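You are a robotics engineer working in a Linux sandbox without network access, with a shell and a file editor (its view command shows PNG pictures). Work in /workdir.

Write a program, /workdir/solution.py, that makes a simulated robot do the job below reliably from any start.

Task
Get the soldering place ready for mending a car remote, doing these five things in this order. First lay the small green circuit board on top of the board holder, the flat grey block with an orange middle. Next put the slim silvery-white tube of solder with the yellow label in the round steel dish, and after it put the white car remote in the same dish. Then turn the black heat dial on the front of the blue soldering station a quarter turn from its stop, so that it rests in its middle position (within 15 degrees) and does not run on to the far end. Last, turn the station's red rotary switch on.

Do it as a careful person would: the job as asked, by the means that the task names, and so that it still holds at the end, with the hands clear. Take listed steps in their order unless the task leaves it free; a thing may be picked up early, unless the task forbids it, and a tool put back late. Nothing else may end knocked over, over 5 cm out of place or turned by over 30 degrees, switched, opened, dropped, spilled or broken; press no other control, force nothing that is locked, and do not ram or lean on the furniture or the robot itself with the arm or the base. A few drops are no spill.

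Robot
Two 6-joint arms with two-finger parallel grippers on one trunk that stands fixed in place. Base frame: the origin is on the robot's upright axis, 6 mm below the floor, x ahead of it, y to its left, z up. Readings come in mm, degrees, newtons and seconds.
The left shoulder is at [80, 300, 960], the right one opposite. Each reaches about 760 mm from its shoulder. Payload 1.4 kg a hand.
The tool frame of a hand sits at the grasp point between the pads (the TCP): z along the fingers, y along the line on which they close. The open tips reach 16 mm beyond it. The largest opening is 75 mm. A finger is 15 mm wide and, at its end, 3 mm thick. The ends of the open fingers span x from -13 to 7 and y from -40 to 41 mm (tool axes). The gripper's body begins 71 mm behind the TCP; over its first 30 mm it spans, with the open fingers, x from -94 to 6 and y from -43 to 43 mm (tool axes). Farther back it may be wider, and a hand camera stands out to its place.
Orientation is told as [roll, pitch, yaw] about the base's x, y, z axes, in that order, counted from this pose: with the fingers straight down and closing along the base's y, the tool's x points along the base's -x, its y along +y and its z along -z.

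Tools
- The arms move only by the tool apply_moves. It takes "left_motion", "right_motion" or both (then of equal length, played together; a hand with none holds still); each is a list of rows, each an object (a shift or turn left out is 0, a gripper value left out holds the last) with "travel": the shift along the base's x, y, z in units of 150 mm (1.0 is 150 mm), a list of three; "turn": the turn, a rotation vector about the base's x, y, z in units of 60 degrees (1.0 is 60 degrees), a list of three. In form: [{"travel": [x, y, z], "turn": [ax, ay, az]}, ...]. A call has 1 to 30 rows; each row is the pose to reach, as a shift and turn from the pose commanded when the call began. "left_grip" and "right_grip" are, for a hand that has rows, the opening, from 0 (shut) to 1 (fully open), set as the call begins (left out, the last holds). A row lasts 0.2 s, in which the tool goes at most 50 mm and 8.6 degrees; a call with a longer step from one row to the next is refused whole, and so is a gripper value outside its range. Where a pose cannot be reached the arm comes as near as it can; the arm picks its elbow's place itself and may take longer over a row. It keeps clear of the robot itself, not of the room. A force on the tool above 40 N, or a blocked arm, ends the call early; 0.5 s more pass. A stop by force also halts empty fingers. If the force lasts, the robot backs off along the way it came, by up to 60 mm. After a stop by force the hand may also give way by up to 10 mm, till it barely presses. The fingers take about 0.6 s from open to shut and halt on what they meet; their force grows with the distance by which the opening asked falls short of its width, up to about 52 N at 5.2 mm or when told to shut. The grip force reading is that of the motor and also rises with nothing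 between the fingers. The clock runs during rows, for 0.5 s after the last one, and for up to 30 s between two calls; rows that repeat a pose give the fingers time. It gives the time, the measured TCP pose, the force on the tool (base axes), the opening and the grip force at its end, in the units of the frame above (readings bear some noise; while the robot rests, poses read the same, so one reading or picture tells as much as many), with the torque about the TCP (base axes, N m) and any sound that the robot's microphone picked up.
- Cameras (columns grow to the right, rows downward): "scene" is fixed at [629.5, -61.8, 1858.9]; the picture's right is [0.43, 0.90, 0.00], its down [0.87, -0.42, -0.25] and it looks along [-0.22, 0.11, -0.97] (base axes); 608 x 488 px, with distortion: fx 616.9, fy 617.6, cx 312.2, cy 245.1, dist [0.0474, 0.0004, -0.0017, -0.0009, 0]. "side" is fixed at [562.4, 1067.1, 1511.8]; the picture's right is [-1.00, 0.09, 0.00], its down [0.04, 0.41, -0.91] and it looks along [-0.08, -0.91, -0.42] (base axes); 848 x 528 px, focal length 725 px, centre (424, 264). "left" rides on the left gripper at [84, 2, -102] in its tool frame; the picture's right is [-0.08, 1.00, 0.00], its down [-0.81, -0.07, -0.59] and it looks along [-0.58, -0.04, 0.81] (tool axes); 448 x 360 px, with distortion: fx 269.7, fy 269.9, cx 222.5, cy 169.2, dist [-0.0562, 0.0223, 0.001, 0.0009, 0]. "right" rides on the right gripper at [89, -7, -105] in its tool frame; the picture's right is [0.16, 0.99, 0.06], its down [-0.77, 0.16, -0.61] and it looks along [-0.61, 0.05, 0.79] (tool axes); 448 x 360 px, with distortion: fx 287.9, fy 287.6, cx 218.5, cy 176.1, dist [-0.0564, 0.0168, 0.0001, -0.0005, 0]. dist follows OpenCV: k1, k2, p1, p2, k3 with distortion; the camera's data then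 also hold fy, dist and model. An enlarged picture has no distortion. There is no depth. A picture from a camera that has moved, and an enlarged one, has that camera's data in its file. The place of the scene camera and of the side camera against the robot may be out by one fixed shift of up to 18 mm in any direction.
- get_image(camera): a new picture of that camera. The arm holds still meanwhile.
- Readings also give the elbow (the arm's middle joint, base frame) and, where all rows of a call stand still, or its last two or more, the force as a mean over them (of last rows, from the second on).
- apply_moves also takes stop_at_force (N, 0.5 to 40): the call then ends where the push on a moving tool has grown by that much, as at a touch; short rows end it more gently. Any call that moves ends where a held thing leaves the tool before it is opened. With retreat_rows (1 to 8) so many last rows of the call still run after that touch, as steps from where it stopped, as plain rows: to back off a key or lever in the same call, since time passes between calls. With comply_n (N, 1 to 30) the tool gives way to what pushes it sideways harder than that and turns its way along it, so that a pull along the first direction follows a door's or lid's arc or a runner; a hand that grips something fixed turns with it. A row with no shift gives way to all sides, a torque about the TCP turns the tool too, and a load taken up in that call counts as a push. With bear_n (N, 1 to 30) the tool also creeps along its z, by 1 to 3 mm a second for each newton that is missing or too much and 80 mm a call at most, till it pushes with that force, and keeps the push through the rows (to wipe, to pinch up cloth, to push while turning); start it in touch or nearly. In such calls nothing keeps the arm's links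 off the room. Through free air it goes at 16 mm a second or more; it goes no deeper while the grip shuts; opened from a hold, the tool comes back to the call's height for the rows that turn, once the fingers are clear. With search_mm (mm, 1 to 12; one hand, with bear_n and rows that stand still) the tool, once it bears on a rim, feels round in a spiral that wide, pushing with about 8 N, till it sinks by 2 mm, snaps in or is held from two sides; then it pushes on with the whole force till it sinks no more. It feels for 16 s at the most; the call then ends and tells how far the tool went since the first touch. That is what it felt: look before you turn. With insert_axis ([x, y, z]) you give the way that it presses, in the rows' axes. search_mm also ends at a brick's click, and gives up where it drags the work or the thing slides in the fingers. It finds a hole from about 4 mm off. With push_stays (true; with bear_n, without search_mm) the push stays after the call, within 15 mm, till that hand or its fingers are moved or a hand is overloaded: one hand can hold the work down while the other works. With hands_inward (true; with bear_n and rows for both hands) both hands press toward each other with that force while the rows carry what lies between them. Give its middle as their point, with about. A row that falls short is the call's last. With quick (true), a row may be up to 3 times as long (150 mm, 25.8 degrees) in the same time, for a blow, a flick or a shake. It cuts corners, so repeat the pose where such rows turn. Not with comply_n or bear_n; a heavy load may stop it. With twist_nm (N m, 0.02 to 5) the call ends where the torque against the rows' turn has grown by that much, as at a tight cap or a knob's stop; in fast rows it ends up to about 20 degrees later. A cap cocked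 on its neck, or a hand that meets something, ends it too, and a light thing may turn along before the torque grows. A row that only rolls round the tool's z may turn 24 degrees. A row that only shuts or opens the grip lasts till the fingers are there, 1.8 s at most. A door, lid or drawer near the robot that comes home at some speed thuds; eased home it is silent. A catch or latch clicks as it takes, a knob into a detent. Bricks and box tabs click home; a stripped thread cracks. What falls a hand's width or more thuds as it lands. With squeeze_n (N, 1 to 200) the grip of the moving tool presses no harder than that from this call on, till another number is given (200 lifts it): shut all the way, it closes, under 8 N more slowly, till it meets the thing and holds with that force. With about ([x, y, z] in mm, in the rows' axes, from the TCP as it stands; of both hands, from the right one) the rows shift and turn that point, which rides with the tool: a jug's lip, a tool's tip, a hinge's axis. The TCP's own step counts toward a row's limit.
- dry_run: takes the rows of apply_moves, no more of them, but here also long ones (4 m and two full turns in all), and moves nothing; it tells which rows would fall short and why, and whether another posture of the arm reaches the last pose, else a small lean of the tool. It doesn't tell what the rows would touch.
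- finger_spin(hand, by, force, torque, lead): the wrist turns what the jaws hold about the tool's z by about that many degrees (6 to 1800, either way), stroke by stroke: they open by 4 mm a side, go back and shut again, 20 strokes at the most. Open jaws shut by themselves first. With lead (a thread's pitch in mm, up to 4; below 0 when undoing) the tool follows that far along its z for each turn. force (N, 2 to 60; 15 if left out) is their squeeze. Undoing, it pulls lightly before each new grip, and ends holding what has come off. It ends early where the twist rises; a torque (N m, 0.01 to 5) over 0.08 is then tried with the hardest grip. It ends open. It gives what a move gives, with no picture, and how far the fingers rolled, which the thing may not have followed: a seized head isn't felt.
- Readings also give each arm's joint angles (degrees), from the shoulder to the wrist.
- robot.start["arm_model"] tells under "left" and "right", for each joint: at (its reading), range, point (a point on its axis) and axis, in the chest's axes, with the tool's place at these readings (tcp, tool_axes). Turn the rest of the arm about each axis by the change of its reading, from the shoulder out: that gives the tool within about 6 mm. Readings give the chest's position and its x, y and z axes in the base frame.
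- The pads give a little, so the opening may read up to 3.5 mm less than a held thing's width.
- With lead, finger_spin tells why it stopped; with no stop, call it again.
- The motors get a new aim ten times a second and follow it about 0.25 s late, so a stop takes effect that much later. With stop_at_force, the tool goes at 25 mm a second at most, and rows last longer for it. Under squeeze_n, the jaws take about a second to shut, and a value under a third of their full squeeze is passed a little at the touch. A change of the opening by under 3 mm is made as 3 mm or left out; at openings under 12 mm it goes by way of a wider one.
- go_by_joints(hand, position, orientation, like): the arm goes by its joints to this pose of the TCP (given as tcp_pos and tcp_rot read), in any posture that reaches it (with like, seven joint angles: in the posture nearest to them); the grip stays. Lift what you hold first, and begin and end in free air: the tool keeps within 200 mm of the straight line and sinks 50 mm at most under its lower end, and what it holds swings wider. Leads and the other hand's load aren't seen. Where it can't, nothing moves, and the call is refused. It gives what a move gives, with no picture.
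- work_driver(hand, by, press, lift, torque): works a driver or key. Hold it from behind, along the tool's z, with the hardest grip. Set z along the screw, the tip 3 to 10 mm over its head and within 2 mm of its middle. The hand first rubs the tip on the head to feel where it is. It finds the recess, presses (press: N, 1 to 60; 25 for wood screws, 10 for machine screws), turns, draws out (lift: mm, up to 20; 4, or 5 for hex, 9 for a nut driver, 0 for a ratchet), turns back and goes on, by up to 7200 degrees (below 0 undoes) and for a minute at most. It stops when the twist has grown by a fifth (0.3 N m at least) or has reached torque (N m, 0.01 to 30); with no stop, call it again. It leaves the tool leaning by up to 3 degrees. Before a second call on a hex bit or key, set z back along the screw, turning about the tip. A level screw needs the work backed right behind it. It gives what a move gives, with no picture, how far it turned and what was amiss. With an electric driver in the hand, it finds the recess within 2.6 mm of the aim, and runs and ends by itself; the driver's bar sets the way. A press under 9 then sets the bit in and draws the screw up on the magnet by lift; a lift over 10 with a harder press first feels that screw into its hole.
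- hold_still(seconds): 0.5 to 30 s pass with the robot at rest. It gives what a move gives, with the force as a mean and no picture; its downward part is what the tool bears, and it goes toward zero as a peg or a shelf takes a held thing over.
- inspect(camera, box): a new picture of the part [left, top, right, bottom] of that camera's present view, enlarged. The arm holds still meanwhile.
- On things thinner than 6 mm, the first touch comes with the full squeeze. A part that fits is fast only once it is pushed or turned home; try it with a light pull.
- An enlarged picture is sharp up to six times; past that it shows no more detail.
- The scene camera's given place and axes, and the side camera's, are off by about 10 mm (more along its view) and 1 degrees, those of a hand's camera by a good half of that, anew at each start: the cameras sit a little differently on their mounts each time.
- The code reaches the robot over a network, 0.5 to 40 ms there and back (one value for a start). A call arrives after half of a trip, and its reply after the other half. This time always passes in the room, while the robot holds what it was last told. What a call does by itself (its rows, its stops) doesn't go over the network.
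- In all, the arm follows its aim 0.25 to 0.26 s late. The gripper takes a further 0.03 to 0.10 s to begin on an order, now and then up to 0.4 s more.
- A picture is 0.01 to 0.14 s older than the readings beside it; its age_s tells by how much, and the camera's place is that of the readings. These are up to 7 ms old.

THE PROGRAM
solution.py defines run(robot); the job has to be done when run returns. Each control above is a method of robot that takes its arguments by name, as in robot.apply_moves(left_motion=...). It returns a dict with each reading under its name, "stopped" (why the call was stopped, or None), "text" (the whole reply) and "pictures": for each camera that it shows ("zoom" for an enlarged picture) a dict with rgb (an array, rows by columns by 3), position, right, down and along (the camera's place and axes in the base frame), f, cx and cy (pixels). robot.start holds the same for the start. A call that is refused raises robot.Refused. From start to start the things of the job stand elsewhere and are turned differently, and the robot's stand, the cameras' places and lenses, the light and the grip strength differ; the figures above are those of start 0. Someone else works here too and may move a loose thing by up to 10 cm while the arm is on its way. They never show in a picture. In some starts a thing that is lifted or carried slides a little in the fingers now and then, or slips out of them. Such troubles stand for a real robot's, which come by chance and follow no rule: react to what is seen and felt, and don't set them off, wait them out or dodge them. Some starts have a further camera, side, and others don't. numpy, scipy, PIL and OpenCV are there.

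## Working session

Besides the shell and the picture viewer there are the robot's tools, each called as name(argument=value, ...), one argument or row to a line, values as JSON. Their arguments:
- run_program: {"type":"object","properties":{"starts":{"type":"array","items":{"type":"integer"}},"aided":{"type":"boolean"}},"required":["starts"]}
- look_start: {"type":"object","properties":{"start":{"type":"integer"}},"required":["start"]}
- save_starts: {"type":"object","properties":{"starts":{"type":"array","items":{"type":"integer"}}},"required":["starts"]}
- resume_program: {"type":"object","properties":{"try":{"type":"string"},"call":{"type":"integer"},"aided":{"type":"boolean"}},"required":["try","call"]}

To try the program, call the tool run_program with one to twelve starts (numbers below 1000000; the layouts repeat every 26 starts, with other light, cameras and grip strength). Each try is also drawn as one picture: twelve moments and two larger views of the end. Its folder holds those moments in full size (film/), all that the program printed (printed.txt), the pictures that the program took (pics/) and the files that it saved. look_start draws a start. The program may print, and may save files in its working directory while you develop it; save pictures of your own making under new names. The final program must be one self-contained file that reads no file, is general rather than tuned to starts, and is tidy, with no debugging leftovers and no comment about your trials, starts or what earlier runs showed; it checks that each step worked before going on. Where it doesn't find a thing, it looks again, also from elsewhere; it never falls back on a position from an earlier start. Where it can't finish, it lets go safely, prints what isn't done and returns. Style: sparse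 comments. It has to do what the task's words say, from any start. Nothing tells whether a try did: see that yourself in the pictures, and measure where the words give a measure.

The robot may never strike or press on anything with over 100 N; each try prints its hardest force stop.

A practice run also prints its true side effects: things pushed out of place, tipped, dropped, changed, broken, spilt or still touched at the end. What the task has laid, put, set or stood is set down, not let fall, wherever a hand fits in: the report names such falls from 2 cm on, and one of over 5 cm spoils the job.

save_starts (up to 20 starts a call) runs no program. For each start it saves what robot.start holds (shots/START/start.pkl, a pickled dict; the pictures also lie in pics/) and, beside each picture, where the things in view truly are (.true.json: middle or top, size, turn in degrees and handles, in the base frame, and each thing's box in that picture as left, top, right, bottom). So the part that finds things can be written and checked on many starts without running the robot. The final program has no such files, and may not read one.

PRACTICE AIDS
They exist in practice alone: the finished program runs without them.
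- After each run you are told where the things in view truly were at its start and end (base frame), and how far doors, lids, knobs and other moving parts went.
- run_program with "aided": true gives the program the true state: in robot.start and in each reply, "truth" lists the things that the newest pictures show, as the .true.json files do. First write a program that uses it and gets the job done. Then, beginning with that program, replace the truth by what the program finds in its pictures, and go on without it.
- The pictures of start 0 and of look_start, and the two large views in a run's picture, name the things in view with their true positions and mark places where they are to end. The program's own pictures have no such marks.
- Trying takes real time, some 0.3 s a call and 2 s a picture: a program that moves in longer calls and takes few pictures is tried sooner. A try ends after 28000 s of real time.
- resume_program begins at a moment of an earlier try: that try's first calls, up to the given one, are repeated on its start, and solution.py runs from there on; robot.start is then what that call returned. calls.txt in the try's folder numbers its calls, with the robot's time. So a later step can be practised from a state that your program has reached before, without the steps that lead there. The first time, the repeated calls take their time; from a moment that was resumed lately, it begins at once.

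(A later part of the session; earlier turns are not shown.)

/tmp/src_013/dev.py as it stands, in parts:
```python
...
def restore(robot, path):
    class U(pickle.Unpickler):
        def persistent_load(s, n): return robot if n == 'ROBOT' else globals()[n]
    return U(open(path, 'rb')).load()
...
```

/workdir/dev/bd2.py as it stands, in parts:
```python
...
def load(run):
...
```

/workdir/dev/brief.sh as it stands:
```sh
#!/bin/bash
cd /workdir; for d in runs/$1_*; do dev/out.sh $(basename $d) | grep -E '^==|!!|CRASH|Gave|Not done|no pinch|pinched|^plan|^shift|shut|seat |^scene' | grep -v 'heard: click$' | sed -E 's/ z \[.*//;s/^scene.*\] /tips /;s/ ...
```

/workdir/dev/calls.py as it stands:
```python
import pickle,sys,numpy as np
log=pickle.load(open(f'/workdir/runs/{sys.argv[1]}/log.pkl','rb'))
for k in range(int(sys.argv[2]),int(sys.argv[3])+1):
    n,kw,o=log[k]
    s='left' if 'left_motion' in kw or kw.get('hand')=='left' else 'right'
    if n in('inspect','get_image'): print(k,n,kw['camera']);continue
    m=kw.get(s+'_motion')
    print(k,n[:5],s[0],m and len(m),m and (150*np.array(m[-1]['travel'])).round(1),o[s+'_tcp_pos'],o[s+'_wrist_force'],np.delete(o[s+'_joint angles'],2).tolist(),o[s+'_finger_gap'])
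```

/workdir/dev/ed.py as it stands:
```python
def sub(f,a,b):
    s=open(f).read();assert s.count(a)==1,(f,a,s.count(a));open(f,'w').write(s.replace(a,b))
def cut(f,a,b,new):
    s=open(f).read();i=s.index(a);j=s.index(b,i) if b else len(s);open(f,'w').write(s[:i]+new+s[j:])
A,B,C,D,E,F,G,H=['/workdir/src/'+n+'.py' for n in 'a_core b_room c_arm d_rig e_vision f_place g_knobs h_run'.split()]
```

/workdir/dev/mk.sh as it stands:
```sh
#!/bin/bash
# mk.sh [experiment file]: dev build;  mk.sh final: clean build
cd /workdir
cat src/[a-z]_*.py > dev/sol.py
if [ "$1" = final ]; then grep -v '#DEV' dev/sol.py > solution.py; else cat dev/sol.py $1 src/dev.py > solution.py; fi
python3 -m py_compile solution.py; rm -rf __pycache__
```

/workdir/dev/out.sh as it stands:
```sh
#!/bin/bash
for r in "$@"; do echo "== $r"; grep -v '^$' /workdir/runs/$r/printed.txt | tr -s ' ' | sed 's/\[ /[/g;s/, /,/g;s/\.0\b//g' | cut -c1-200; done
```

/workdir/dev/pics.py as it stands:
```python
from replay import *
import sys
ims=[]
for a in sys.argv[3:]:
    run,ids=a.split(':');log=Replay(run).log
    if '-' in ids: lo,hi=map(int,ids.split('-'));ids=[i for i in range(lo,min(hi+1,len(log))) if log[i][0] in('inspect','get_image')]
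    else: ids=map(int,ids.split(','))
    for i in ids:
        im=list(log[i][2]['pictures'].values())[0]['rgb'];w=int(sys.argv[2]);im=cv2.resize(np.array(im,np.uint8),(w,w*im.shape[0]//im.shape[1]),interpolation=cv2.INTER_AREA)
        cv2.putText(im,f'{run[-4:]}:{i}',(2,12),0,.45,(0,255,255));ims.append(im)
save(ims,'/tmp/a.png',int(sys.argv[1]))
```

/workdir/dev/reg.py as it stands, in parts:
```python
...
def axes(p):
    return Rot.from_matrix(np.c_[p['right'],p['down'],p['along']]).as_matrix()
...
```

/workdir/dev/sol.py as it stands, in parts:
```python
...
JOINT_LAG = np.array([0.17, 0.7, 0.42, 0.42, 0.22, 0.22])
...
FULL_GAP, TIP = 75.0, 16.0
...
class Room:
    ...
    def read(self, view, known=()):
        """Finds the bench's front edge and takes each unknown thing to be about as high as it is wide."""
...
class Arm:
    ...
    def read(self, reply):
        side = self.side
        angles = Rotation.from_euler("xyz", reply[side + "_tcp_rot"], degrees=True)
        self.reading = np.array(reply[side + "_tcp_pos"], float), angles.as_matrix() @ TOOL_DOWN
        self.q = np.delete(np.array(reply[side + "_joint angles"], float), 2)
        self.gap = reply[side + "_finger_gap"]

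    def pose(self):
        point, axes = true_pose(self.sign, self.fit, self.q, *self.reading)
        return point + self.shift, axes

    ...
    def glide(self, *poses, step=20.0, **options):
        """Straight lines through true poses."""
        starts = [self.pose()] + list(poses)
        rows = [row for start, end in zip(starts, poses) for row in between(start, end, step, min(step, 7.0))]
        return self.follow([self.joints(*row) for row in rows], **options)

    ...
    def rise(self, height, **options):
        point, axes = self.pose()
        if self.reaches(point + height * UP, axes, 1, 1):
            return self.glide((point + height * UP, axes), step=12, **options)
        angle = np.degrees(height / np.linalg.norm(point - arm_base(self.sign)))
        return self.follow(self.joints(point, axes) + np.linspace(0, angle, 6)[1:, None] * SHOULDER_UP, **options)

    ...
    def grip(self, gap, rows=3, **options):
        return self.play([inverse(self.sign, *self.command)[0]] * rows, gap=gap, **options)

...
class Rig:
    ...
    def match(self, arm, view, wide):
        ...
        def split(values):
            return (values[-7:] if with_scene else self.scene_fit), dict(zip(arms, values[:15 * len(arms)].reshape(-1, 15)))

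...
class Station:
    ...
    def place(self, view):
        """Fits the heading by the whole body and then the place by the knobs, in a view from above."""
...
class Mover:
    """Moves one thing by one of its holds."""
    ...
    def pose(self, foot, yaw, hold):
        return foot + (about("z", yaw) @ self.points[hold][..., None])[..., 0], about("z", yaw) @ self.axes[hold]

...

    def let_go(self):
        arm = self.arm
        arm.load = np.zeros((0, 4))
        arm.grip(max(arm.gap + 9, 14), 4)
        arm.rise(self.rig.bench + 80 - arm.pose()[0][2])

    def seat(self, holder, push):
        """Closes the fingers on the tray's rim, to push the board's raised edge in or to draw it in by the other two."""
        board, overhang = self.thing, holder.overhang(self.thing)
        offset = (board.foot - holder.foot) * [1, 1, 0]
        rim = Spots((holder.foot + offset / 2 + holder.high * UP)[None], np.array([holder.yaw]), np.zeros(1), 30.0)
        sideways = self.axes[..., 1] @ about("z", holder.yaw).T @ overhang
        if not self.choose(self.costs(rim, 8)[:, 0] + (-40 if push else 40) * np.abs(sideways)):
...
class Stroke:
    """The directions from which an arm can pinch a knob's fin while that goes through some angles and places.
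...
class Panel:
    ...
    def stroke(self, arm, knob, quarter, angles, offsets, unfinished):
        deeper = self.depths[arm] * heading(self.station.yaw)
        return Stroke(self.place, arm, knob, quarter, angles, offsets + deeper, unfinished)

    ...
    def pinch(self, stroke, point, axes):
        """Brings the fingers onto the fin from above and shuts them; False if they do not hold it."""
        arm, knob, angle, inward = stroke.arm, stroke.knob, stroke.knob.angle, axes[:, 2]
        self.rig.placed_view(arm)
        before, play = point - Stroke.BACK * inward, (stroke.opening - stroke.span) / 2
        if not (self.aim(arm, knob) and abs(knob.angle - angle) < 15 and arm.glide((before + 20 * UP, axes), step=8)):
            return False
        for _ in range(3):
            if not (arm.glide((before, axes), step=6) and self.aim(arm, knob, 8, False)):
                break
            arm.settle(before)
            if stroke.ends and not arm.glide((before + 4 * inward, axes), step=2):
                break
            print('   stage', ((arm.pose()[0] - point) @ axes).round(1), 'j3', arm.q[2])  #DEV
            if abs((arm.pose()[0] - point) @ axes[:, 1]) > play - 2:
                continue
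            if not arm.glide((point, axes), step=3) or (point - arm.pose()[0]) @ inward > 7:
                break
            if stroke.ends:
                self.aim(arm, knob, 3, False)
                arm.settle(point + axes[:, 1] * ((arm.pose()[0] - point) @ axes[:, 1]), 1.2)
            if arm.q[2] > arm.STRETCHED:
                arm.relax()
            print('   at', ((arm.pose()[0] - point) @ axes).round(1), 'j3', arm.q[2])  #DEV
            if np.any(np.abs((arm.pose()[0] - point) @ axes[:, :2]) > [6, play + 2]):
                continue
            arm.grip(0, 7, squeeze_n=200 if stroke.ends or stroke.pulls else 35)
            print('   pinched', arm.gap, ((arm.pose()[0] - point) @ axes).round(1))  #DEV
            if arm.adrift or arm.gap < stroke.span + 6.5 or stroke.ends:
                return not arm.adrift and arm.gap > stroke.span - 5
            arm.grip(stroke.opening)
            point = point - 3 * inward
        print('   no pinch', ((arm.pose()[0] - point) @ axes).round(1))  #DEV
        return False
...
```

```bash
cd /workdir && cat > /tmp/ed1.py <<'EOF'
exec(open('dev/ed.py').read())
sub(F,'''    def let_go(self):
        arm = self.arm
        arm.load = np.zeros((0, 4))
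        arm.grip(max(arm.gap + 9, 14), 4)
''','''    def let_go(self):
        """Fingers that open against walls would lift them, so in that case they take hold again and open higher up."""
        arm, opening = self.arm, np.clip(self.arm.gap + 9, 14, FULL_GAP)
        arm.load = np.zeros((0, 4))
        for _ in range(5):
            arm.grip(opening, 4)
            if arm.gap > opening - 2 or arm.adrift:
                break
            print('   blocked', arm.gap, opening, arm.pose()[0].round(1))  #DEV
            arm.grip(opening - 13, 4)
            arm.rise(3)
''')
EOF
python3 /tmp/ed1.py && dev/mk.sh; dev/brief.sh 038 | cut -c1-900
```

```text
== 038_start218;tips 2;board right 30; shut 42.8;Gave up: the board holder is nowhere to be seen;Not done: the board on the holder,the solder in the dish,the remote in;
== 038_start227;tips 2;board right 22; shut 24.9; seat [-1 -0 0] [-4.2 -0.3 0 ] [53.5 37.2] width 44 37 -0.59;tube left 11; shut 15.3;remote left 11; shut 31.3;sh [-65 113 0] 0; shut 5; pinched 25.2; !! 185 stopped in row 5 (left hand): the held thing left the tool; th; pinched 7.9; pinched 35.7; pinched 11.7;sh [62 -98 0] 0; shut 2.9;
== 038_start236;tips 2;board right 2; shut 25;tube left 37; shut 15.2;remote left 15; shut 31.3;sh [0 38 0] 0; shut 2.8; pinched 26.5; pinched 9.4; pinched 10; pinched 8.2;
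== 038_start240;tips 2;board right 6; shut 24.8; seat [-1 0 0] [-1.8 0.1 0 ] [51.9 39.1] width 44 35.6 -0.31; seat [-1 -0 0] [-1.5 -0.4 0 ] [51.9 39.1] width 26 34.2 -0.1; seat [1 -0 0] [0.1 0.6 0 ] [51.9 39.1] width 44 35.3 -0.21;tube right 6; shut 15.3;remote right 16; shut 32.2; pinched 8.5; pinched 35.5; pinched 35.6;
== 038_start241;tips 2;board right 8; shut 24.8;tube right 36; shut 15.4;tube left 31; shut 15.1;remote left 21; shut 31.6;sh [-50 87 0] 0; shut 4.1; pinched 25.4; !! 178 stopped in row 5 (left hand): the held thing left the tool; th; pinched 26.7; pinched 7.3; pinched 11.9; pinched 9.5;sh [48 -80 0] 0; shut 5.1;
== 038_start243;tips 2;board right 6; shut 24.8; seat [-1 -1 0] [-2.5 -2.3 0 ] [56.5 38.5] width 26 34 -0.41; seat [-0 1 0] [1.7 2 0 ] [56.5 38.5] width 44 35.5 0.5; seat [-0 1 0] [1.7 2 0 ] [56.5 38.5] width 26 17.8 -0.41; seat [1 1 0] [2 2.2 0 ] [56.5 38.5] width 26 18.9 -0.41;tube left 58; shut 15.2;remote left 37;remote left 37; shut 31.1;sh [65 113 0] 21; shut 2.6; pinched 25.5; !! 248 stopped in row 5 (left hand): the held thing left the tool; th; pinched 28.1; !! 311 stopped in row 3 (right hand): the held thing left the tool; t; pinched 0; pinched 35.5; pinched 10.4;sh [-66 -108 0] 22; shut 2.6;
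== 038_start244;tips 2;board right 30; shut 42.8; seat [0 -1 0] [1.3 -1.4 0 ] [59.8 36.1] width 44 52.1 -0.67;tube left 22; shut 15.3;remote left 28; shut 32.5;sh [0 38 0] 3; shut 5.5; pinched 26.9; pinched 7.3; pinched 11.8; pinched 11.3;
== 038_start253;tips 2;board right 17; shut 24.8;tube left 10; shut 15.1;remote left 12; shut 31.7;sh [0 100 0] 0; shut 2.9; pinched 25.6; pinched 6.8; pinched 7.6; pinched 10.4; pinched 10.8;sh [2 -91 0] 0; shut 2.5;
== 038_start267;tips 2;board right 8; shut 0;board right 20; shut 24.8; seat [-1 -0 0] [-2.8 -2.2 0 ] [56 40.5] width 44 37.1 0.5;tube right 29; shut 15.3;tube left 12; shut 15.3;remote left 19; shut 31.6;sh [-50 87 0] 0; shut 2.4; pinched 26.5; pinched 26.9; pinched 35.4; pinched 8.8;sh [57 -75 0] 0; shut 3.1;
== 038_start269;tips 2;board right 6; shut 24.8; seat [-1 -0 0] [-2.5 -0.8 0 ] [56.9 39 ] width 26 18.9 -0.41; seat [-1 0 0] [-2.5 -0.8 0 ] [57 39] width 26 18.9 -0.41; seat [-1 -0 0] [-2.5 -0.8 0 ] [57 39] width 26 18.9 -0.41; seat [-1 -0 0] [-2.5 -0.8 0 ] [57 39] width 26 18.9 -0.41;tube right 41; shut 15.4;tube left 14; shut 15.1;remote left 34;remote left 34; shut 31.3;sh [65 113 0] 22;sh [65 113 0] 22; shut 2.4; pinched 27; !! 273 stopped in row 5 (left hand): the held thing left the tool; th; pinched 9.5; pinched 11.1; pinched 11.1;sh [-67 -112 0] 23; shut 2.4;
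== 038_start293;tips 2;board right 8; shut 25; seat [-1 0 0] [-1.9 -0.4 0 ] [55.7 39.8] width 44 36.9 0.5;tube right 32; shut 15.1;tube left 12; shut 15.3;remote left 15; shut 31.5;sh [-52 30 0] 0; shut 4.7;sh [0 60 0] 0; shut 4.2; pinched 25.5; !! 224 stopped in row 3 (left hand): the held thing left the tool; th; pinched 26.5; !! 252 the left forearm leant on something,up to 4 N; !! 254 stopped in row 5 (left hand): the held thing left the tool; th; pinched 27.3; !! 286 stopped in row 4 (left hand): the held thing left the tool; th; pinched 7; pinched 7; no pinch [11.1 -2.4 -1.7]; pinched 36.1; pinched 10.7;sh [56 -65 0] 0; shut 3.4;
== 038_start319;tips 2;board right 8; shut 24.9;tube right 32; shut 15.3;tube left 27; shut 15.3;remote left 11; shut 31.7;sh [-50 87 0] 0; shut 4.1; pinched 25.5; !! 185 stopped in row 3 (left hand): the held thing left the tool; th; pinched 26.6; pinched 27.5; pinched 35.6; pinched 9.6;sh [47 -83 0] 0; shut 3.5;
```

run_program(
  starts=[218],
)

```text
start 218: the program ran to its end; ended at 612 s after 329 calls; force stops 0; side effects: none; picture: runs/039_start218/film.png
truly, at the start (base frame, mm): remote circuit board middle [477.0, -20.0, 909.0], turned -83.0 degrees; board holder middle [633.0, -208.0, 919.0], turned -83.0 degrees; solder dispenser middle [669.0, 105.0, 916.0], turned -16.0 degrees; steel parts dish middle [658.0, 284.0, 931.0], turned -92.0 degrees; car remote middle [499.0, 102.0, 915.0], turned -37.0 degrees; soldering heat dial middle [798.0, 246.0, 938.0], turned to 0.0 degrees (shut 0.0, open 180.0); soldering station switch middle [802.0, 188.0, 938.0], turned to 0.0 degrees (shut 0.0, open 90.0); service bench pliers drawer middle [652.0, -186.0, 797.0], slid to 0.0 (shut 0.0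, open 320.0); grimy lock cylinder middle [544.0, 465.0, 924.0], turned 70.0 degrees; grimy lock cylinder middle [512.0, 535.0, 924.0], turned 54.0 degrees; soldering iron lead middle [685.0, 222.0, 915.0]; service bench drivers drawer middle [601.0, 557.0, 797.0], slid to 0.0 (shut 0.0, open 320.0); drill press guard middle [710.0, -596.0, 1013.0], turned to 0.0 degrees (shut 0.0, open 110.0)
truly, at the end (base frame, mm): remote circuit board middle [631.0, -208.0, 929.0], turned -84.0 degrees; board holder middle [632.0, -208.0, 919.0], turned -84.0 degrees; solder dispenser middle [662.0, 285.0, 933.0], turned -13.0 degrees; steel parts dish middle [657.0, 282.0, 932.0], turned -102.0 degrees; car remote middle [664.0, 248.0, 935.0], turned -8.0 degrees; soldering heat dial middle [791.0, 241.0, 938.0], turned to 88.5 degrees (shut 0.0, open 180.0); soldering station switch middle [803.0, 185.0, 938.0], turned to 90.0 degrees (shut 0.0, open 90.0); grimy lock cylinder middle [512.0, 535.0, 924.0], turned 54.0 degrees; grimy lock cylinder middle [544.0, 465.0, 924.0], turned 70.0 degrees
truly, parts that move: soldering heat dial turns from 0 (shut) to 180 (open) degrees: 0 at the start, 0 to 88.5 on the way, 88.5 at the end; soldering station switch turns from 0 (shut) to 90 (open) degrees: 0 at the start, 0 to 90 on the way, 90 at the end; service bench pliers drawer slides from 0 (shut) to 320 (open) mm: 0 at the start, 0 to 0 on the way, 0 at the end; service bench drivers drawer slides from 0 (shut) to 320 (open) mm: 0 at the start, 0 to 0 on the way, 0 at the end; drill press guard turns from 0 (shut) to 110 (open) degrees: 0 at the start, 0 to 0 on the way, 0 at the end; drill press chuck turns from 0 (shut) to 360 (open) degrees: 0 at the start, 0 to 0 on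 the way, 0 at the end; ultrasonic start key slides from 0 (shut) to 3 (open) mm: -0 at the start, -0 to -0 on the way, -0 at the end; shell two drawer slides from 0 (shut) to 110 (open) mm: 0 at the start, 0 to 0 on the way, 0 at the end
```

```bash
cd /workdir; grep -v '^$' runs/039_start218/printed.txt | sed -n 1,22p | cut -c1-200; for s in 243 269; do grep -v '^$' runs/038_start$s/printed.txt | awk '/^checkpoint 1/{exit} 1' | cut -c1-160; done; grep -n "def overhang" -B32 -A32 src/e_vision.py
```

```text
scene [ 6.   0.7 -9.2  0.   0.2 -0.5 10.3] 2
checkpoint 0 45
plan circuit board right cost 30.0 z [ 0.    0.67 -0.74] None
   confirm circuit board 0.97 [0.5 2.1 0. ] -0.2
   shut 42.8 [ 1.2 -0.  -0.4]
   carry cost 15.0
   confirm board holder 0.97 [ 0.2 -0.5  0. ] -0.2
   set down [-0.5  0.2 -0.5] 42.8
   fit circuit board 0.98 [ 631.17 -219.75  927.51] 95.63 [44. 26.] [ 3.9 -0.6 -8.3]
   confirm board holder 0.91 [ 0.4 -0.7  0. ] 0.4
      settle [0.7 0.3 4.3]
   drawn [-0.2 -4.9  1.5] [-0.7 -4.4  1.3] 43.2
   seat [0. 1. 0.] [0.3 2.9 0. ] [59.6 36. ] width 44.0 52.0 -0.67
   fit circuit board 0.99 [ 625.92 -220.14  927.51] 95.69 [44. 26.] [-4.2 -1.3 -3.1]
   confirm board holder 0.98 [ 0.4 -0.8  0. ] 0.1
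   seat [ 0. -1.  0.] [ 0.1 -1.2  0. ] [59.6 36.1] width 44.0 35.7 -0.59
checkpoint 1 108
plan solder tube left cost 34.0 z [ 0.74  0.   -0.67] None
   confirm solder tube 0.96 [ 2.5 -1.3  0. ] -0.3
      settle [0.8 0.1 5.7]
      settle [ 0.7 -0.3  4.3]
   shut 15.3 [ 0.3 -2.5 -1.5]
   strayed [-0.34  1.74 -1.88  0.8  -0.39 -0.28]
   strayed [ 0.28  1.3  -1.69  0.88  0.23  0.07]
   strayed [-0.32  1.96 -2.42  1.05 -0.21 -0.39]
scene [  4.3 -11.3  16.2  -0.3  -0.4  -2.3  -2.4] 2
checkpoint 0 51
plan circuit board right cost 6.0 z [ 0.41  0.   -0.91] None
   confirm circuit board 0.93 [ 0.4 -0.1  0. ] 0.1
   shut 24.8 [-0.1  1.1 -0.3]
   carry cost 3.0
   confirm board holder 0.98 [ 0.1 -1.   0. ] -0.0
      settle [ 0.4 -0.1  6.2]
   set down [-1.1 -1.5  1. ] 24.8
   fit circuit board 0.96 [ 561.76 -328.25  914.78] 160.63 [44. 26.] [-2.2 -1.7 -8.3]
   confirm board holder 0.97 [ 0.3 -0.4  0. ] -0.3
   drawn [4.5 1.1 1.5] [3.8 2.5 1.5] 25.2
   seat [-1. -1.  0.] [-2.5 -2.3  0. ] [56.5 38.5] width 26.0 34.0 -0.41
   fit circuit board 0.98 [ 567.47 -325.7   914.78] 160.71 [44. 26.] [ 6.5  1.4 -3.1]
   confirm board holder 0.95 [1.1 0.2 0. ] -0.1
   seat [-0.  1.  0.] [1.7 2.  0. ] [56.5 38.5] width 44.0 35.5 0.5
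   confirm board holder 0.98 [ 0.2 -0.5  0. ] 0.2
   seat [-0.  1.  0.] [1.7 2.  0. ] [56.5 38.5] width 26.0 17.8 -0.41
   strayed [ 0.33  1.31 -1.98  1.19  0.4   0.36]
   confirm board holder 0.98 [ 0.2 -0.4  0. ] 0.2
   seat [1. 1. 0.] [2.  2.2 0. ] [56.5 38.5] width 26.0 18.9 -0.41
scene [-5.  -5.1 14.9  0.   0.1 -0.7 -4. ] 2
checkpoint 0 45
plan circuit board right cost 6.0 z [ 0.41  0.   -0.91] None
   confirm circuit board 0.96 [-0.2  0.9  0. ] 0.3
   shut 24.8 [ 1.   0.3 -0.6]
   carry cost 3.0
   confirm board holder 0.99 [-0.8 -0.5  0. ] -0.1
      settle [ 0.7 -0.2  5. ]
   set down [-1.4  0.2 -3.9] 24.8
   fit circuit board 0.99 [ 565.38 -327.86  913.18] 159.9 [44. 26.] [-1.9  0.3 -8.3]
   confirm board holder 0.99 [-0.9 -0.3  0. ] 0.1
   seat [-1. -0.  0.] [-2.5 -0.8  0. ] [56.9 39. ] width 26.0 18.9 -0.41
   confirm board holder 0.99 [-0.9 -0.5  0. ] 0.1
   seat [-1.  0.  0.] [-2.5 -0.8  0. ] [57. 39.] width 26.0 18.9 -0.41
   confirm board holder 0.99 [-0.8 -0.4  0. ] 0.1
   seat [-1. -0.  0.] [-2.5 -0.8  0. ] [57. 39.] width 26.0 18.9 -0.41
   confirm board holder 0.99 [-0.8 -0.3  0. ] 0.1
   seat [-1. -0.  0.] [-2.5 -0.8  0. ] [57. 39.] width 26.0 18.9 -0.41
152-        return [self.fit(view, *candidate) for candidate in self.candidates(view, level)]
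153-
154-    def adopt(self, *fits):
155-        """Takes the best of some fits as where the thing is; False if none is good."""
156-        best = max(fits, key=lambda fit: fit.quality, default=None)
157-        if best is None or best.quality < 0.85 or self.foot is not None and np.linalg.norm(best.foot - self.foot) > 4: print('   fit', self.name, *[np.round(v, 2) for v in best or ()], best and self.foot is not None and (best.foot - self.foot).round(1))  #DEV
158-        if best is None or best.quality < 0.68:
159-            return False
160-        self.foot, self.yaw, self.size = best.foot, self.yaw + wrap(best.yaw - self.yaw, 180), best.size
161-        return True
162-
163-
164-class Board(Thing):
165-    name, usual_size, corner, low, high, height = "circuit board", (44, 26), 5, 1.2, 1.7, 3
166-    grey, turns, banks, tip_height, press = False, [0, 90, 180, 270], [0], 0.0, 3.5
167-
168-    def colour(self, tone):
169-        return is_green(tone)
170-
171-
172-class Holder(Thing):
173-    """Found by its orange tray."""
174-
175-    name, usual_size, corner, low, high, height = "board holder", (56, 39), 1, 17.2, 22.3, 24
176-    grey, laden, floor = False, False, 20.3
177-
178-    def colour(self, tone):
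179-        return np.maximum(is_orange(tone), is_green(tone)) if self.laden else is_orange(tone)
180-
181-    def hull(self):
182-        return self.outline(self.foot, self.yaw, self.size * [1.8, 2.12], heights=(0, self.height))
183-
184:    def overhang(self, board):
185-        """The outward directions, added up, of the tray's walls that the board reaches over."""
186-        edge = ((board.hull() - self.foot) @ about("z", self.yaw))[:, :2]
187-        over = np.abs(edge).max(0) > self.size * [0.857, 0.795] / 2 - 0.15
188-        return about("z", self.yaw)[:, :2] @ (np.sign(edge.mean(0)) * over)
189-
190-
191-class Tube(Thing):
192-    """Its heading points to the end from which the solder wire sticks out."""
193-
194-    name, usual_size, corner, low, high, height = "solder tube", (80, 16), 3, 1, 15, 16
195-    turns, banks, tip_height, press, wire = [0, 180], range(-32, 33, 8), 1.5, 1.0, 35.0
196-
197-    def colour(self, tone):
198-        return np.maximum(is_white(tone), is_yellow(tone))
199-
200-    def core(self, tone):
201-        return np.maximum(is_bright(tone), is_yellow(tone))
202-
203-    def hull(self):
204-        return np.r_[super().hull(), [self.foot + (self.size[0] / 2 + self.wire) * heading(self.yaw)]]
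205-
206-    def face_wire(self, view):
207-        logs = np.log(blur(view.rgb, 0.6) + 4)
208-        along, across = np.meshgrid(np.arange(6, self.wire - 5), np.arange(-5, 5.1, 0.25), indexing="ij")
209-        strip = np.dstack([along + self.size[0] / 2, across, 0 * along + self.height / 2])
210-        ridges = []
211-        for yaw in (self.yaw, self.yaw + 180):
212-            pixels = view.project(self.foot + strip @ about("z", yaw).T).astype(np.float32)
213-            profile = np.median(cv2.remap(logs, pixels, None, cv2.INTER_LINEAR), 0)
214-            ridge = profile[6:-6] - (profile[:-12] + profile[12:]) / 2
215-            ridges.append(np.max(np.abs(ridge.mean(1)) + 2 * (ridge[:, 2] - ridge[:, 0])
216-                                 - np.abs(profile[:-12] - profile[12:]).max(1)))
```

```bash
cd /workdir && cat > dev/e16.py <<'EOF'
def experiment(robot):
    panel=restore(robot,'/workdir/runs/038_start218/ckpt_0.pkl');place=panel.place;arm=place.rig.arms[1];assert arm.side=='right'
    log=pickle.load(open('/workdir/runs/038_start218/log.pkl','rb'))
    p,a=arm.command
    for n,kw,o in log[48:68]:
        if n=='apply_moves' and 'right_motion' in kw:
            r=kw['right_motion'][-1];p=p+150*np.array(r['travel']);a=Rotation.from_rotvec(60*np.array(r['turn']),degrees=True).as_matrix()@a
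    arm.read(robot.start);arm.command=p,a;arm.parked=False;print(p,arm.reading[0])
    m=Mover(place,place.board);m.arm=arm;m.let_go();print(arm.gap,arm.pose()[0])
    robot.get_image(camera='right')
EOF
dev/mk.sh dev/e16.py
```

```text
(no output)
```

resume_program(
  try="038_start218",
  call=67,
)

```text
start 218: the program ran to its end; ended at 148 s after 9 calls; force stops 0; side effects: none; picture: runs/040_start218/film.png
truly, at the start (base frame, mm): remote circuit board middle [477.0, -20.0, 909.0], turned -83.0 degrees; board holder middle [633.0, -208.0, 919.0], turned -83.0 degrees; solder dispenser middle [669.0, 105.0, 916.0], turned -16.0 degrees; steel parts dish middle [658.0, 284.0, 931.0], turned -92.0 degrees; car remote middle [499.0, 102.0, 915.0], turned -37.0 degrees; soldering heat dial middle [798.0, 246.0, 938.0], turned to 0.0 degrees (shut 0.0, open 180.0); soldering station switch middle [802.0, 188.0, 938.0], turned to 0.0 degrees (shut 0.0, open 90.0); service bench pliers drawer middle [652.0, -186.0, 797.0], slid to 0.0 (shut 0.0, open 320.0); grimy lock cylinder middle [544.0, 465.0, 924.0], turned 70.0 degrees; grimy lock cylinder middle [512.0, 535.0, 924.0], turned 54.0 degrees; soldering iron lead middle [685.0, 222.0, 915.0]; service bench drivers drawer middle [601.0, 557.0, 797.0], slid to 0.0 (shut 0.0, open 320.0); drill press guard middle [710.0, -596.0, 1013.0], turned to 0.0 degrees (shut 0.0, open 110.0)
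truly, at the end (base frame, mm): remote circuit board middle [632.0, -208.0, 929.0], turned -84.0 degrees; board holder middle [633.0, -208.0, 919.0], turned -83.0 degrees; solder dispenser middle [669.0, 105.0, 916.0], turned -16.0 degrees; steel parts dish middle [658.0, 284.0, 931.0], turned -92.0 degrees; car remote middle [499.0, 102.0, 915.0], turned -37.0 degrees; soldering heat dial middle [798.0, 246.0, 938.0], turned to 0.0 degrees (shut 0.0, open 180.0); soldering station switch middle [802.0, 188.0, 938.0], turned to 0.0 degrees (shut 0.0, open 90.0); service bench pliers drawer middle [652.0, -186.0, 797.0], slid to 0.0 (shut 0.0, open 320.0); iron rest middle [767.0, -25.0, 937.0], turned -86.0 degrees; soldering iron middle [768.0, -40.0, 957.0], turned -86.0 degrees; grimy lock cylinder middle [512.0, 535.0, 924.0], turned 54.0 degrees; grimy lock cylinder middle [544.0, 465.0, 924.0], turned 70.0 degrees; drill press guard middle [710.0, -596.0, 1013.0], turned to 0.0 degrees (shut 0.0, open 110.0); drill press chuck middle [765.0, -587.0, 1130.0], turned to 0.0 degrees (shut 0.0, open 360.0); soldering iron lead middle [685.0, 222.0, 915.0]
truly, parts that move: soldering heat dial turns from 0 (shut) to 180 (open) degrees: 0 at the start, 0 to 0 on the way, 0 at the end; soldering station switch turns from 0 (shut) to 90 (open) degrees: 0 at the start, 0 to 0 on the way, 0 at the end; service bench pliers drawer slides from 0 (shut) to 320 (open) mm: 0 at the start, 0 to 0 on the way, 0 at the end; service bench drivers drawer slides from 0 (shut) to 320 (open) mm: 0 at the start, 0 to 0 on the way, 0 at the end; drill press guard turns from 0 (shut) to 110 (open) degrees: 0 at the start, 0 to 0 on the way, 0 at the end; drill press chuck turns from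 0 (shut) to 360 (open) degrees: 0 at the start, 0 to 0 on the way, 0 at the end
```

```bash
cd /workdir && grep -v '^$' runs/040*/printed.txt | cut -c1-200; dev/mk.sh
```

```text
[ 627.04 -212.2   958.86] [ 625.6 -210.6  952.8]
   blocked 44.5 51.8 [ 619.3 -220.   949.3]
   blocked 45.2 51.8 [ 619.  -220.2  950.2]
51.7 [ 619.61 -220.61  992.46]
cpu 0
```

```bash
cd /workdir && grep -v '^$' runs/038_start293/printed.txt | awk '/^checkpoint 3/{p=1} /^checkpoint 5/{exit} p' | grep -v -E 'settle|heard: click$' | cut -c1-150 | sed -E 's/\. / /g;s/\.\]/]/g;s/, \(.*\), \(/ (/' | tr -s ' '; echo; grep -v '^$' runs/038_start267/printed.txt | awk '/^checkpoint 1/{exit} 1' | cut -c1-160
```

```text
checkpoint 3 165
 displaced [ 0 -0] [1 0] [816 39 923] -6 []
room 1005.0 [-52 30 0] [-89 -16 -0]
shift steel dish [-52 30 0] cost 0.0
 confirm steel dish 0.91 [-2 -0.1 0 ] 0.0
 shut 4.7 [2 0.9 3.7]
 haul [-11 5 -1] [-7 4 6] 4.4
 haul [-34 18 0] [-8 6 5] 4.7
 haul [-52 28 1] [-8 8 4] 4.4
 fit steel dish 0.95 [533.31 167.77 893.12] 0.0 [150 150] [-1.1 -8.2 0 ]
 displaced [-53 22] [1 1] [816 39 923] -6 []
room 676.0 [ 0 60 0] [-87 23 -0]
shift steel dish [ 0 60 0] cost 0.0
 confirm steel dish 0.99 [-1.3 2.3 0 ] 0.0
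 shut 4.2 [3.7 2.4 1 ]
 haul [2 8 0] [-1 10 6] 3.9
 haul [ 0 39 0] [-2 9 5] 4.2
 haul [-1 57 3] [-1 12 2] 4.2
 haul [-1 58 2] [-0 15 -0] 4.2
 fit steel dish 0.94 [531.82 209.37 893.12] 0.0 [150 150] [ -1.4 -18.8 0 ]
 displaced [-55 63] [1 1] [816 39 923] -6 []
room 574.0 [0 0 0] [-89 -16 -0]
 stroke left heat dial ends 378.0 [(-20, 12) (-20, 12)]
 sight heat dial [-0.2 -0.8 0.6] 0.0 [0.85 0.81]
 sight heat dial [-0.4 -1 -0.8] 0.0 [ 0.9 -0.51]
 stage [ -0.4 0.4 -15.6] j3 45.3
 sight heat dial [-1.4 -3.5 0.8] -1.0 [0.91 0.73]
 at [-0.3 1.1 -0.3] j3 29.1
 pinched 25.5 [-0.5 1.2 -0.3]
 haul [-9 -1 2] [ 0 -3 32] 23.9
 !! 224 stopped in row 3 (left hand): the held thing left the tool; the commanded pose is now the 
 worked 0.0 [71.4 11.1 25.8] [-0.5 -4.1 -0.2]
 sight heat dial [-1 -3.9 1.8] -1.0 [0.85 0.79]
 displaced [-55 63] [ 0 -2] [815 35 923] -5 []
room 745.0 [0 0 0] [-98 -17 -0]
 stroke left heat dial ends 554.0 [(-25, 12) (-25, 12)]
 sight heat dial [-0.3 -1.1 0.8] -2.0 [0.87 0.81]
 sight heat dial [-0.3 -0.7 -0.1] -2.0 [0.91 0.83]
 stage [ -0.7 1.4 -15.4] j3 43.7
 sight heat dial [-2.7 -6.5 3.1] 0.0 [0.94 0.57]
 at [-2.5 3.3 -0.5] j3 26.2
 pinched 26.5 [-3.3 3.5 0 ]
 !! 252 the left forearm leant on something, up to 4 N
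 haul [-14 4 0] [-0 -3 39] 25.7
 haul [-32 3 -0] [ -0 -10 39] 25.7
 !! 254 stopped in row 5 (left hand): the held thing left the tool; the commanded pose is now the 
 worked 0.0 [53 10.8 29.5] [-0.6 -3.3 1.3]
 sight heat dial [ -7.9 -24.4 -9.8] 9.0 [0.87 0.97]
 displaced [-56 65] [-26 2] [787 36 923] -2 []
room 331.0 [0 0 0] [-77 21 -0]
 stroke left heat dial ends 161.0 [(10, 12) (10, 12)]
 match left False [ 0.42 0.66 2715 ] None
 sight heat dial [-0.4 2 -0.6] 1.0 [0.82 0.82]
 sight heat dial [-0.1 0.5 -0.4] 3.0 [0.86 0.03]
 stage [ 0.9 -0.4 -15.4] j3 51.0
 sight heat dial [ 0.4 -1.6 0.5] 7.0 [ 0.84 -0.61]
 at [-1.2 -1.5 -2.9] j3 42.6
 pinched 27.3 [-1.1 0.5 -2.7]
 haul [-10 2 10] [-0 1 35] 25.5
 haul [-24 8 15] [-3 0 22] 25.0
 haul [-38 13 15] [-6 -1 10] 24.7
 haul [-53 16 5] [-7 -2 9] 26.0
 haul [-74 20 2] [-5 -2 7] 24.4
 !! 286 stopped in row 4 (left hand): the held thing left the tool; the commanded pose is now the 
 worked 0.0 [-5.4 -5.1 9.4] [0.1 0.2 0.4]
 sight heat dial [-6.2 74.9 -8.5] -334.0 [0 0]
 displaced [-56 65] [-86 23] [728 59 923] -4 []
room 110.0 [0 0 0] [-20 -3 -0]
 stroke left heat dial 16.0 [(0, 31) (0, 31)]
 match left False [ 0.47 0.49 5157 ] None
 sight heat dial [0.1 1.4 0.4] 1.0 [0.76 0.91]
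 sight heat dial [-0 -0.4 0.4] 0.0 [0.92 0.53]
 stage [ 1 0.5 -18.3] j3 45.0
 at [ 6.2 -0 -0.8] j3 31.7
 sight heat dial [-0.2 -3.2 0.8] 1.0 [0.93 0.6 ]
 stage [ 0.7 0.4 -18.7] j3 43.6
 at [ 6 0.2 -0.8] j3 29.8
 sight heat dial [-0 -0 -0] 1.0 [0.9 0.63]
 stage [ 2.5 0.9 -18.5] j3 43.2
 at [ 4.6 0 -1.8] j3 32.5
 pinched 7.0 [ 4.5 2.8 -1.5]
 haul [-2 -3 2] [-2 -6 30] 7.0
 haul [-8 -2 2] [-15 -7 28] 7.0
 haul [-16 -1 2] [-19 -9 26] 7.0
 haul [-20 -0 2] [-19 -12 24] 7.0
 worked 7.0 [-3.4 6.1 -1 ] [0.3 1.3 1.5]
 sight heat dial [0.3 4.2 0.2] 3.0 [0.82 0.79]
 displaced [-56 65] [-102 28] [711 63 923] -2 []
room 40.0 [0 0 0] [0 0 0]
 stroke left heat dial 16.0 [(5, 31) (20, 15)]
 match left False [ 0.49 0.58 5470 ] None
 sight heat dial [0.1 1.7 0.4] 1.0 [0.78 0.86]
 sight heat dial [-0 -0.8 0.2] 1.0 [0.9 0.51]
 stage [ 3.7 -0.7 -17.3] j3 49.2
 at [ 6.1 -1.4 -1 ] j3 38.5
 sight heat dial [-0.1 -3.1 1.2] 2.0 [0.92 0.48]
 stage [ -2.4 -0.3 -18.9] j3 48.0
 at [ 6.1 -0.2 -0.9] j3 38.0
 sight heat dial [ 0 0 -0.1] -0.0 [0.9 0.7]
 stage [ 1.1 -1.7 -20.8] j3 46.0
 at [ 5.5 -1.1 -1.5] j3 37.1
 pinched 7.0 [ 5.4 2.8 -1.2]
 worked 9.6 [-0.5 7.8 -3.1] [-2 -1.7 2.9]
 sight heat dial [ 0.6 7.5 -0.6] 88.0 [0.68 0.87]
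 displaced [-56 65] [-98 31] [718 70 923] -7 []
checkpoint 4 368
 displaced [-56 65] [-98 31] [718 70 923] -7 []
room 17.0 [0 0 0] [0 0 0]
 stroke left red switch 17.0 [(-10, 31) (5, 16)]
 sight red switch [0.6 2.5 2.3] -0.0 [0.94 0.92]
 sight red switch [-0.1 -0.5 1.2] -1.0 [0.9 0.44]
 stage [ -0.5 0.9 -19.3] j3 46.9
 at [11.9 -0.9 -1.8] j3 34.8
 sight red switch [-0.5 -3.2 0.9] 0.0 [0.88 0.22]
 stage [ -1.1 0.1 -18.4] j3 47.6
 at [10.1 -2.8 -2.6] j3 34.5
 sight red switch [0.3 2 0 ] 2.0 [0.89 0.38]
 stage [ 0.3 -0.7 -19.1] j3 46.2
 at [11.1 -2.4 -1.7] j3 35.1
 no pinch [11.1 -2.4 -1.7]
 sight red switch [-0.4 -2 -0.9] 0.0 [0.93 0.9 ]
 displaced [-56 65] [-98 31] [718 70 923] -7 []
room 67.0 [0 0 0] [0 0 0]
 stroke left red switch ends 67.0 [(0, 16) (0, 28)]
 sight red switch [-0 1.6 -0.1] -0.0 [0.94 0.91]
 sight red switch [-0 0.4 -0.5] -0.0 [0.93 0.92]
 stage [ 0.5 0.6 -15.3] j3 83.7
 sight red switch [ 0 -0.4 0 ] -0.0 [0.94 0.93]
 at [ 1.7 -0.8 -1.3] j3 78.3
 pinched 36.1 [ 1.5 1 -1.2]
 worked 34.8 [-2.7 -2.9 -1.4] [-0.3 0.3 -0.8]
 sight red switch [-0.3 -4.7 1.3] 89.0 [0.89 0.83]
 displaced [-56 65] [-96 31] [720 69 923] -6 []

scene [  4.7 -10.  -11.   -0.2   0.2  -0.4  -4.3] 2
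checkpoint 0 45
plan circuit board right cost 8.0 z [ 0.5   0.   -0.87] None
   confirm circuit board 0.98 [-0.5  0.   0. ] -0.2
   shut 0.0 [ 2.3 -1.7 -0.9]
   fit circuit board 0.99 [ 533.21 -260.86  895.7 ] 178.81 [44. 26.] [69.  -7.6  0. ]
plan circuit board right cost 20.0 z [ 0.74  0.   -0.67] None
   confirm circuit board 0.98 [0.5 0.6 0. ] -0.5
   shut 24.8 [ 1.5 -0.4  1.8]
   carry cost 6.0
   confirm board holder 0.95 [-1.8  0.5  0. ] -0.3
   set down [ 0.1 -0.7 -1.5] 24.8
   fit circuit board 0.97 [ 574.14 -349.24  912.9 ] 153.35 [44. 26.] [-2.1 -1.3 -8.3]
   confirm board holder 0.98 [0.7 0.1 0. ] -0.4
   seat [-1. -0.  0.] [-2.8 -2.2  0. ] [56.  40.5] width 44.0 37.1 0.5
   fit circuit board 0.99 [ 576.61 -350.13  912.9 ] 153.23 [44. 26.] [ 3.4 -1.5 -3.1]
```

```bash
cd /workdir && cat > dev/at.py <<'EOF'
import re,sys,glob,numpy as np
np.set_printoptions(suppress=True,precision=1,linewidth=200)
for a in sys.argv[1:]:
    R=[]
    for f in sorted(glob.glob(f'/workdir/runs/{a}*/printed.txt')):
        for l in open(f):
            if l.startswith('   stroke'): e=' ends ' in l
            m=re.match(r'   at \[(.*)\] j3 (.*)',l)
            if m: R.append([e,*map(float,m[1].split()),float(m[2]),int(f.split('start')[1].split('/')[0])])
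    R=np.array(R)
    for e in (0,1):
        for lo,hi in ((0,42),(42,200)):
            S=R[(R[:,0]==e)&(R[:,4]>=lo)&(R[:,4]<hi)]
            if len(S): print(a,'ends' if e else 'flat',lo,len(S),S[:,1:4].mean(0),S[:,1:4].std(0),[int(s[5]) for s in S if np.abs(s[1:3]).max()>6])
EOF
python3 dev/at.py 027 028 036 038; python3 dev/calls.py 038_start293 372 384;  cd dev;  python3 pics.py 3 420 038_start293:369-378
```

```text
027 flat 0 21 [-0.2 -0.1 -1. ] [0.7 0.7 0.5] []
027 flat 42 11 [-0.1 -0.4 -1.4] [1.2 1.1 0.7] []
027 ends 0 5 [ 0.4  0.6 -0.6] [2.2 2.5 0.4] []
027 ends 42 7 [-0.3 -1.  -1. ] [1.5 1.3 0.3] []
028 flat 0 13 [ 4.2 -2.3 -1.1] [5.7 2.6 0.4] [182, 193, 193, 193]
028 flat 42 9 [ 0.2 -0.9 -0.5] [1.2 0.6 0.8] []
028 ends 42 11 [ 0.5 -1.4 -0.4] [1.3 1.4 0.6] []
036 flat 0 7 [-0.3  0.9 -0.8] [0.4 1.1 0.6] []
036 flat 42 5 [ 0.9  0.4 -0.5] [0.3 1.3 0.8] []
036 ends 0 3 [-2.8  4.2 -2.6] [1.7 7.  1.8] [215]
036 ends 42 19 [ 0.  -1.4 -0.5] [0.9 1.4 0.7] []
038 flat 0 19 [ 3.9 -0.7 -1.2] [4.1 1.  0.6] [293, 293, 293, 293, 293, 293]
038 flat 42 13 [ 0.4 -0.3 -1.7] [1.  1.1 0.7] []
038 ends 0 10 [-0.2  0.4 -0.8] [2.  2.1 0.5] []
038 ends 42 15 [ 0.  -1.3 -0.8] [1.1 1.5 0.9] []
372 apply l 13 [  66.2 -317.5    1.4] [283.5, 186.7, 1048.9] [-0.8, 1.3, -2.1] [26.6, -7.7, 95.3, 76.5, 89.5, -0.7] 74.9
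373 apply l 21 [ 378.  -155.1  -71.3] [659.9, 28.5, 980.8] [-2.9, 2.0, 0.0] [26.0, 53.9, 42.1, 27.6, 97.1, 2.4] 20.0
374 get_image left
375 inspect left
376 apply l 7 [  9.1  -2.7 -31.8] [669.4, 26.3, 956.0] [0.0, -0.1, 2.1] [25.7, 57.0, 42.0, 24.6, 96.8, 2.5] 20.0
377 apply l 7 [ 0.8  1.5 -4.1] [670.0, 28.1, 936.7] [2.3, -1.8, 0.3] [25.5, 56.7, 46.9, 20.1, 96.7, 2.2] 20.0
378 inspect left
379 apply l 10 [ 15.   -4.3 -20.8] [677.8, 25.2, 917.3] [-6.9, 2.2, 0.1] [25.5, 64.4, 34.8, 27.2, 96.9, 2.2] 20.0
380 apply l 7 [-16.7   0.1  22. ] [668.8, 28.2, 933.0] [7.7, -3.5, 0.4] [25.6, 56.5, 47.9, 19.5, 97.0, 2.2] 20.0
381 inspect left
382 apply l 2 [ 0.6 -5.2  4.8] [668.9, 25.3, 933.6] [9.4, -4.2, 0.4] [25.6, 56.5, 47.8, 19.2, 96.0, 2.0] 20.0
383 apply l 2 [ 0.3 -1.1  3.4] [670.3, 23.8, 937.6] [0.1, 0.1, -2.4] [25.7, 56.5, 47.6, 18.8, 95.9, 2.1] 20.0
384 apply l 10 [ 13.2  -1.9 -29.4] [676.9, 20.0, 920.0] [-10.0, 4.2, -0.1] [25.9, 64.3, 34.5, 27.1, 96.9, 2.3] 20.0
```

View /tmp/a.png

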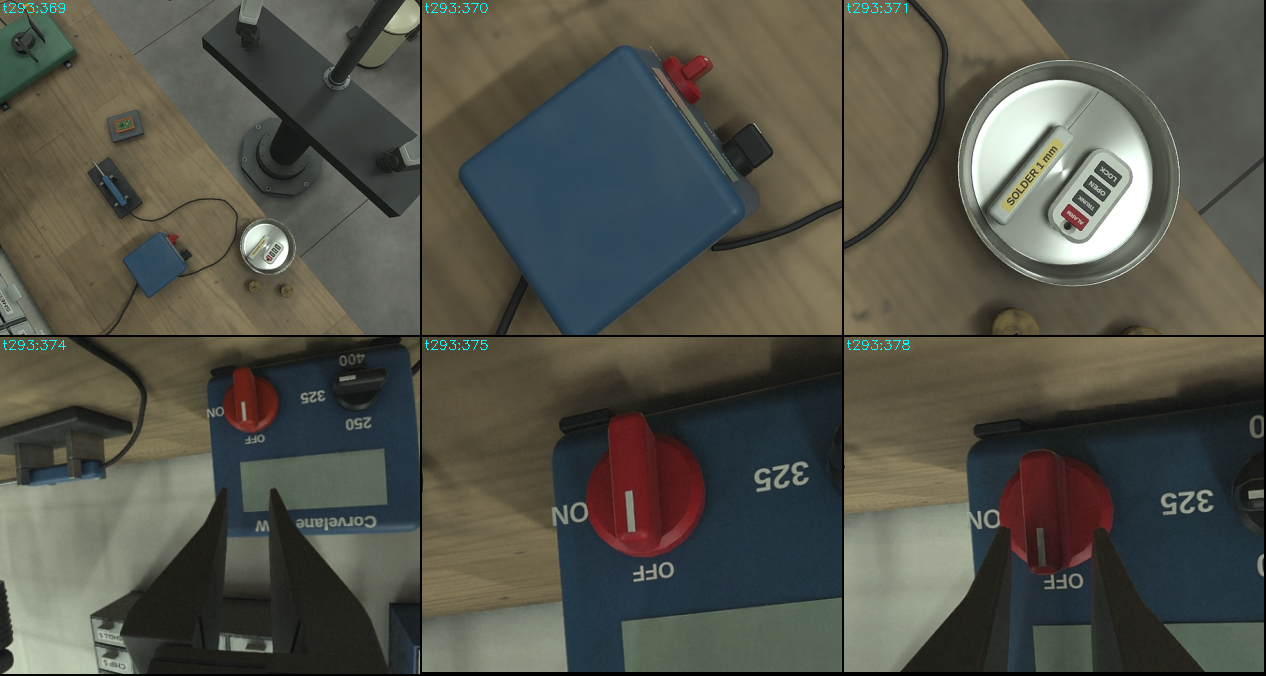

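```bash
cd /workdir && for d in runs/028* runs/036* runs/038* runs/039*; do echo -n "${d: -3}: "; awk '/^   stroke/{e=($0~/ ends /)} /^   at /&&!e{gsub(/[\[\]]/," ");if($6<43)printf "%s/%d ", $2,$6}' $d/printed.txt; done; echo; grep -n "lags" src/*.py; python3 - <<'EOF'
import sys;sys.path.insert(0,'/workdir/dev')
import pickle,sol,numpy as np,glob
class U(pickle.Unpickler):
    def persistent_load(s,n): return None if n=='ROBOT' else getattr(sol,n)
for r in ['038_start293','028_start193','028_start182','038_start241','038_start253','038_start236','036_start200']:
    p=U(open(f'/workdir/runs/{r}/ckpt_3.pkl','rb')).load();print(r,[a.lags.round(2) for a in p.rig.arms])
EOF
```

```text
182: 2.8/42 9.1/30 5.9/32 183: 185: 0.5/36 186: 187: -1.2/42 -0.4/37 188: 0.5/35 190: 193: 13.6/38 12.7/38 13.9/38 194: 195: 0.2/38 196: -0.1/33 -0.5/28 199: -0.1/32 1.5/42 -0.6/40 200: -1./41 0.4/33 206: 208: 209: -0.5/41 210: 0./37 211: -0.4/37 212: 213: -0.2/38 214: -0.7/33 215: 216: 217: 218: 227: 0.7/38 236: 4.4/29 240: -0.7/30 241: 4./31 243: 244: -0.8/30 -0.3/32 253: -0.4/34 -0.3/32 267: 269: 0./36 -0.7/38 293: 6.2/31 6./29 4.6/32 6.1/38 6.1/38 5.5/37 11.9/34 10.1/34 11.1/35 319: 218: 0.4/39 -0.8/33 
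src/a_core.py:178:        flags = cv2.INTER_LINEAR | cv2.WARP_INVERSE_MAP
src/a_core.py:179:        inside = cv2.warpPerspective(np.full(image.shape[:2], 255, np.uint8), warp, shape[::-1], flags=flags) == 255
src/a_core.py:181:        return cv2.warpPerspective(image, warp, shape[::-1], flags=flags), inside & ahead
src/a_core.py:246:                              flags=cv2.INTER_LINEAR | cv2.WARP_INVERSE_MAP)
src/c_arm.py:11:        self.lags = JOINT_LAG.copy()
src/c_arm.py:83:                rows = [np.where(way == 0, held, last + way * self.lags)] * 2
src/c_arm.py:84:            rows.append(np.where(way == 0, held, q + way * self.lags))
src/c_arm.py:166:            nudged = change + way * np.maximum(way * lead, 0.6 * self.lags)
038_start293 [array([0.17, 0.7 , 0.42, 0.42, 0.22, 0.22]), array([0.17, 0.7 , 0.42, 0.42, 0.22, 0.22])]
028_start193 [array([0.17, 0.7 , 0.42, 0.42, 0.22, 0.22]), array([0.17, 0.7 , 0.42, 0.42, 0.22, 0.22])]
028_start182 [array([0.17, 0.7 , 0.42, 0.42, 0.22, 0.22]), array([0.17, 0.7 , 0.42, 0.42, 0.22, 0.22])]
038_start241 [array([0.17, 0.7 , 0.42, 0.42, 0.22, 0.22]), array([0.17, 0.7 , 0.42, 0.42, 0.22, 0.22])]
038_start253 [array([0.17, 0.7 , 0.42, 0.42, 0.22, 0.22]), array([0.17, 0.7 , 0.42, 0.42, 0.22, 0.22])]
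038_start236 [array([0.17, 0.7 , 0.42, 0.42, 0.22, 0.22]), array([0.17, 0.7 , 0.42, 0.42, 0.22, 0.22])]
036_start200 [array([0.17, 0.7 , 0.42, 0.42, 0.22, 0.22]), array([0.17, 0.7 , 0.42, 0.42, 0.22, 0.22])]
```

```bash
cd /workdir && cat > /tmp/ed1.py <<'EOF'
exec(open('dev/ed.py').read())
sub(C,'''        self.lags = JOINT_LAG.copy()
''','')
s=open(C).read().replace('self.lags','JOINT_LAG');open(C,'w').write(s)
sub(G,'''        before, play = point - Stroke.BACK * inward, (stroke.opening - stroke.span) / 2
''','''        before, play, sag = point - Stroke.BACK * inward, (stroke.opening - stroke.span) / 2, np.zeros(3)
''')
sub(G,'''arm.glide((point, axes), step=3) or''','''arm.glide((point - sag, axes), step=3) or''')
sub(G,'''            if np.any(np.abs((arm.pose()[0] - point) @ axes[:, :2]) > [6, play + 2]):
''','''            miss = (arm.pose()[0] - point) @ axes
            if abs(miss[0]) > 6 or abs(miss[1]) > play + 2:
                sag += 0.7 * miss[0] * axes[:, 0]
''')
EOF
python3 /tmp/ed1.py && dev/mk.sh && cd dev && (timeout 500 python3 smoke.py 4 2>&1 | grep -E -A8 "Traceback" | head -30); python3 -c "print([(s,s%26) for s in range(219,240)])"
```

```text
Traceback (most recent call last):
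  File "/workdir/dev/smoke.py", line 24, in <module>
    for a in rig.arms: a.robot=F;a.lags=a.lags*0
                                        ^^^^^^
AttributeError: 'Arm' object has no attribute 'lags'
[(219, 11), (220, 12), (221, 13), (222, 14), (223, 15), (224, 16), (225, 17), (226, 18), (227, 19), (228, 20), (229, 21), (230, 22), (231, 23), (232, 24), (233, 25), (234, 0), (235, 1), (236, 2), (237, 3), (238, 4), (239, 5)]
```

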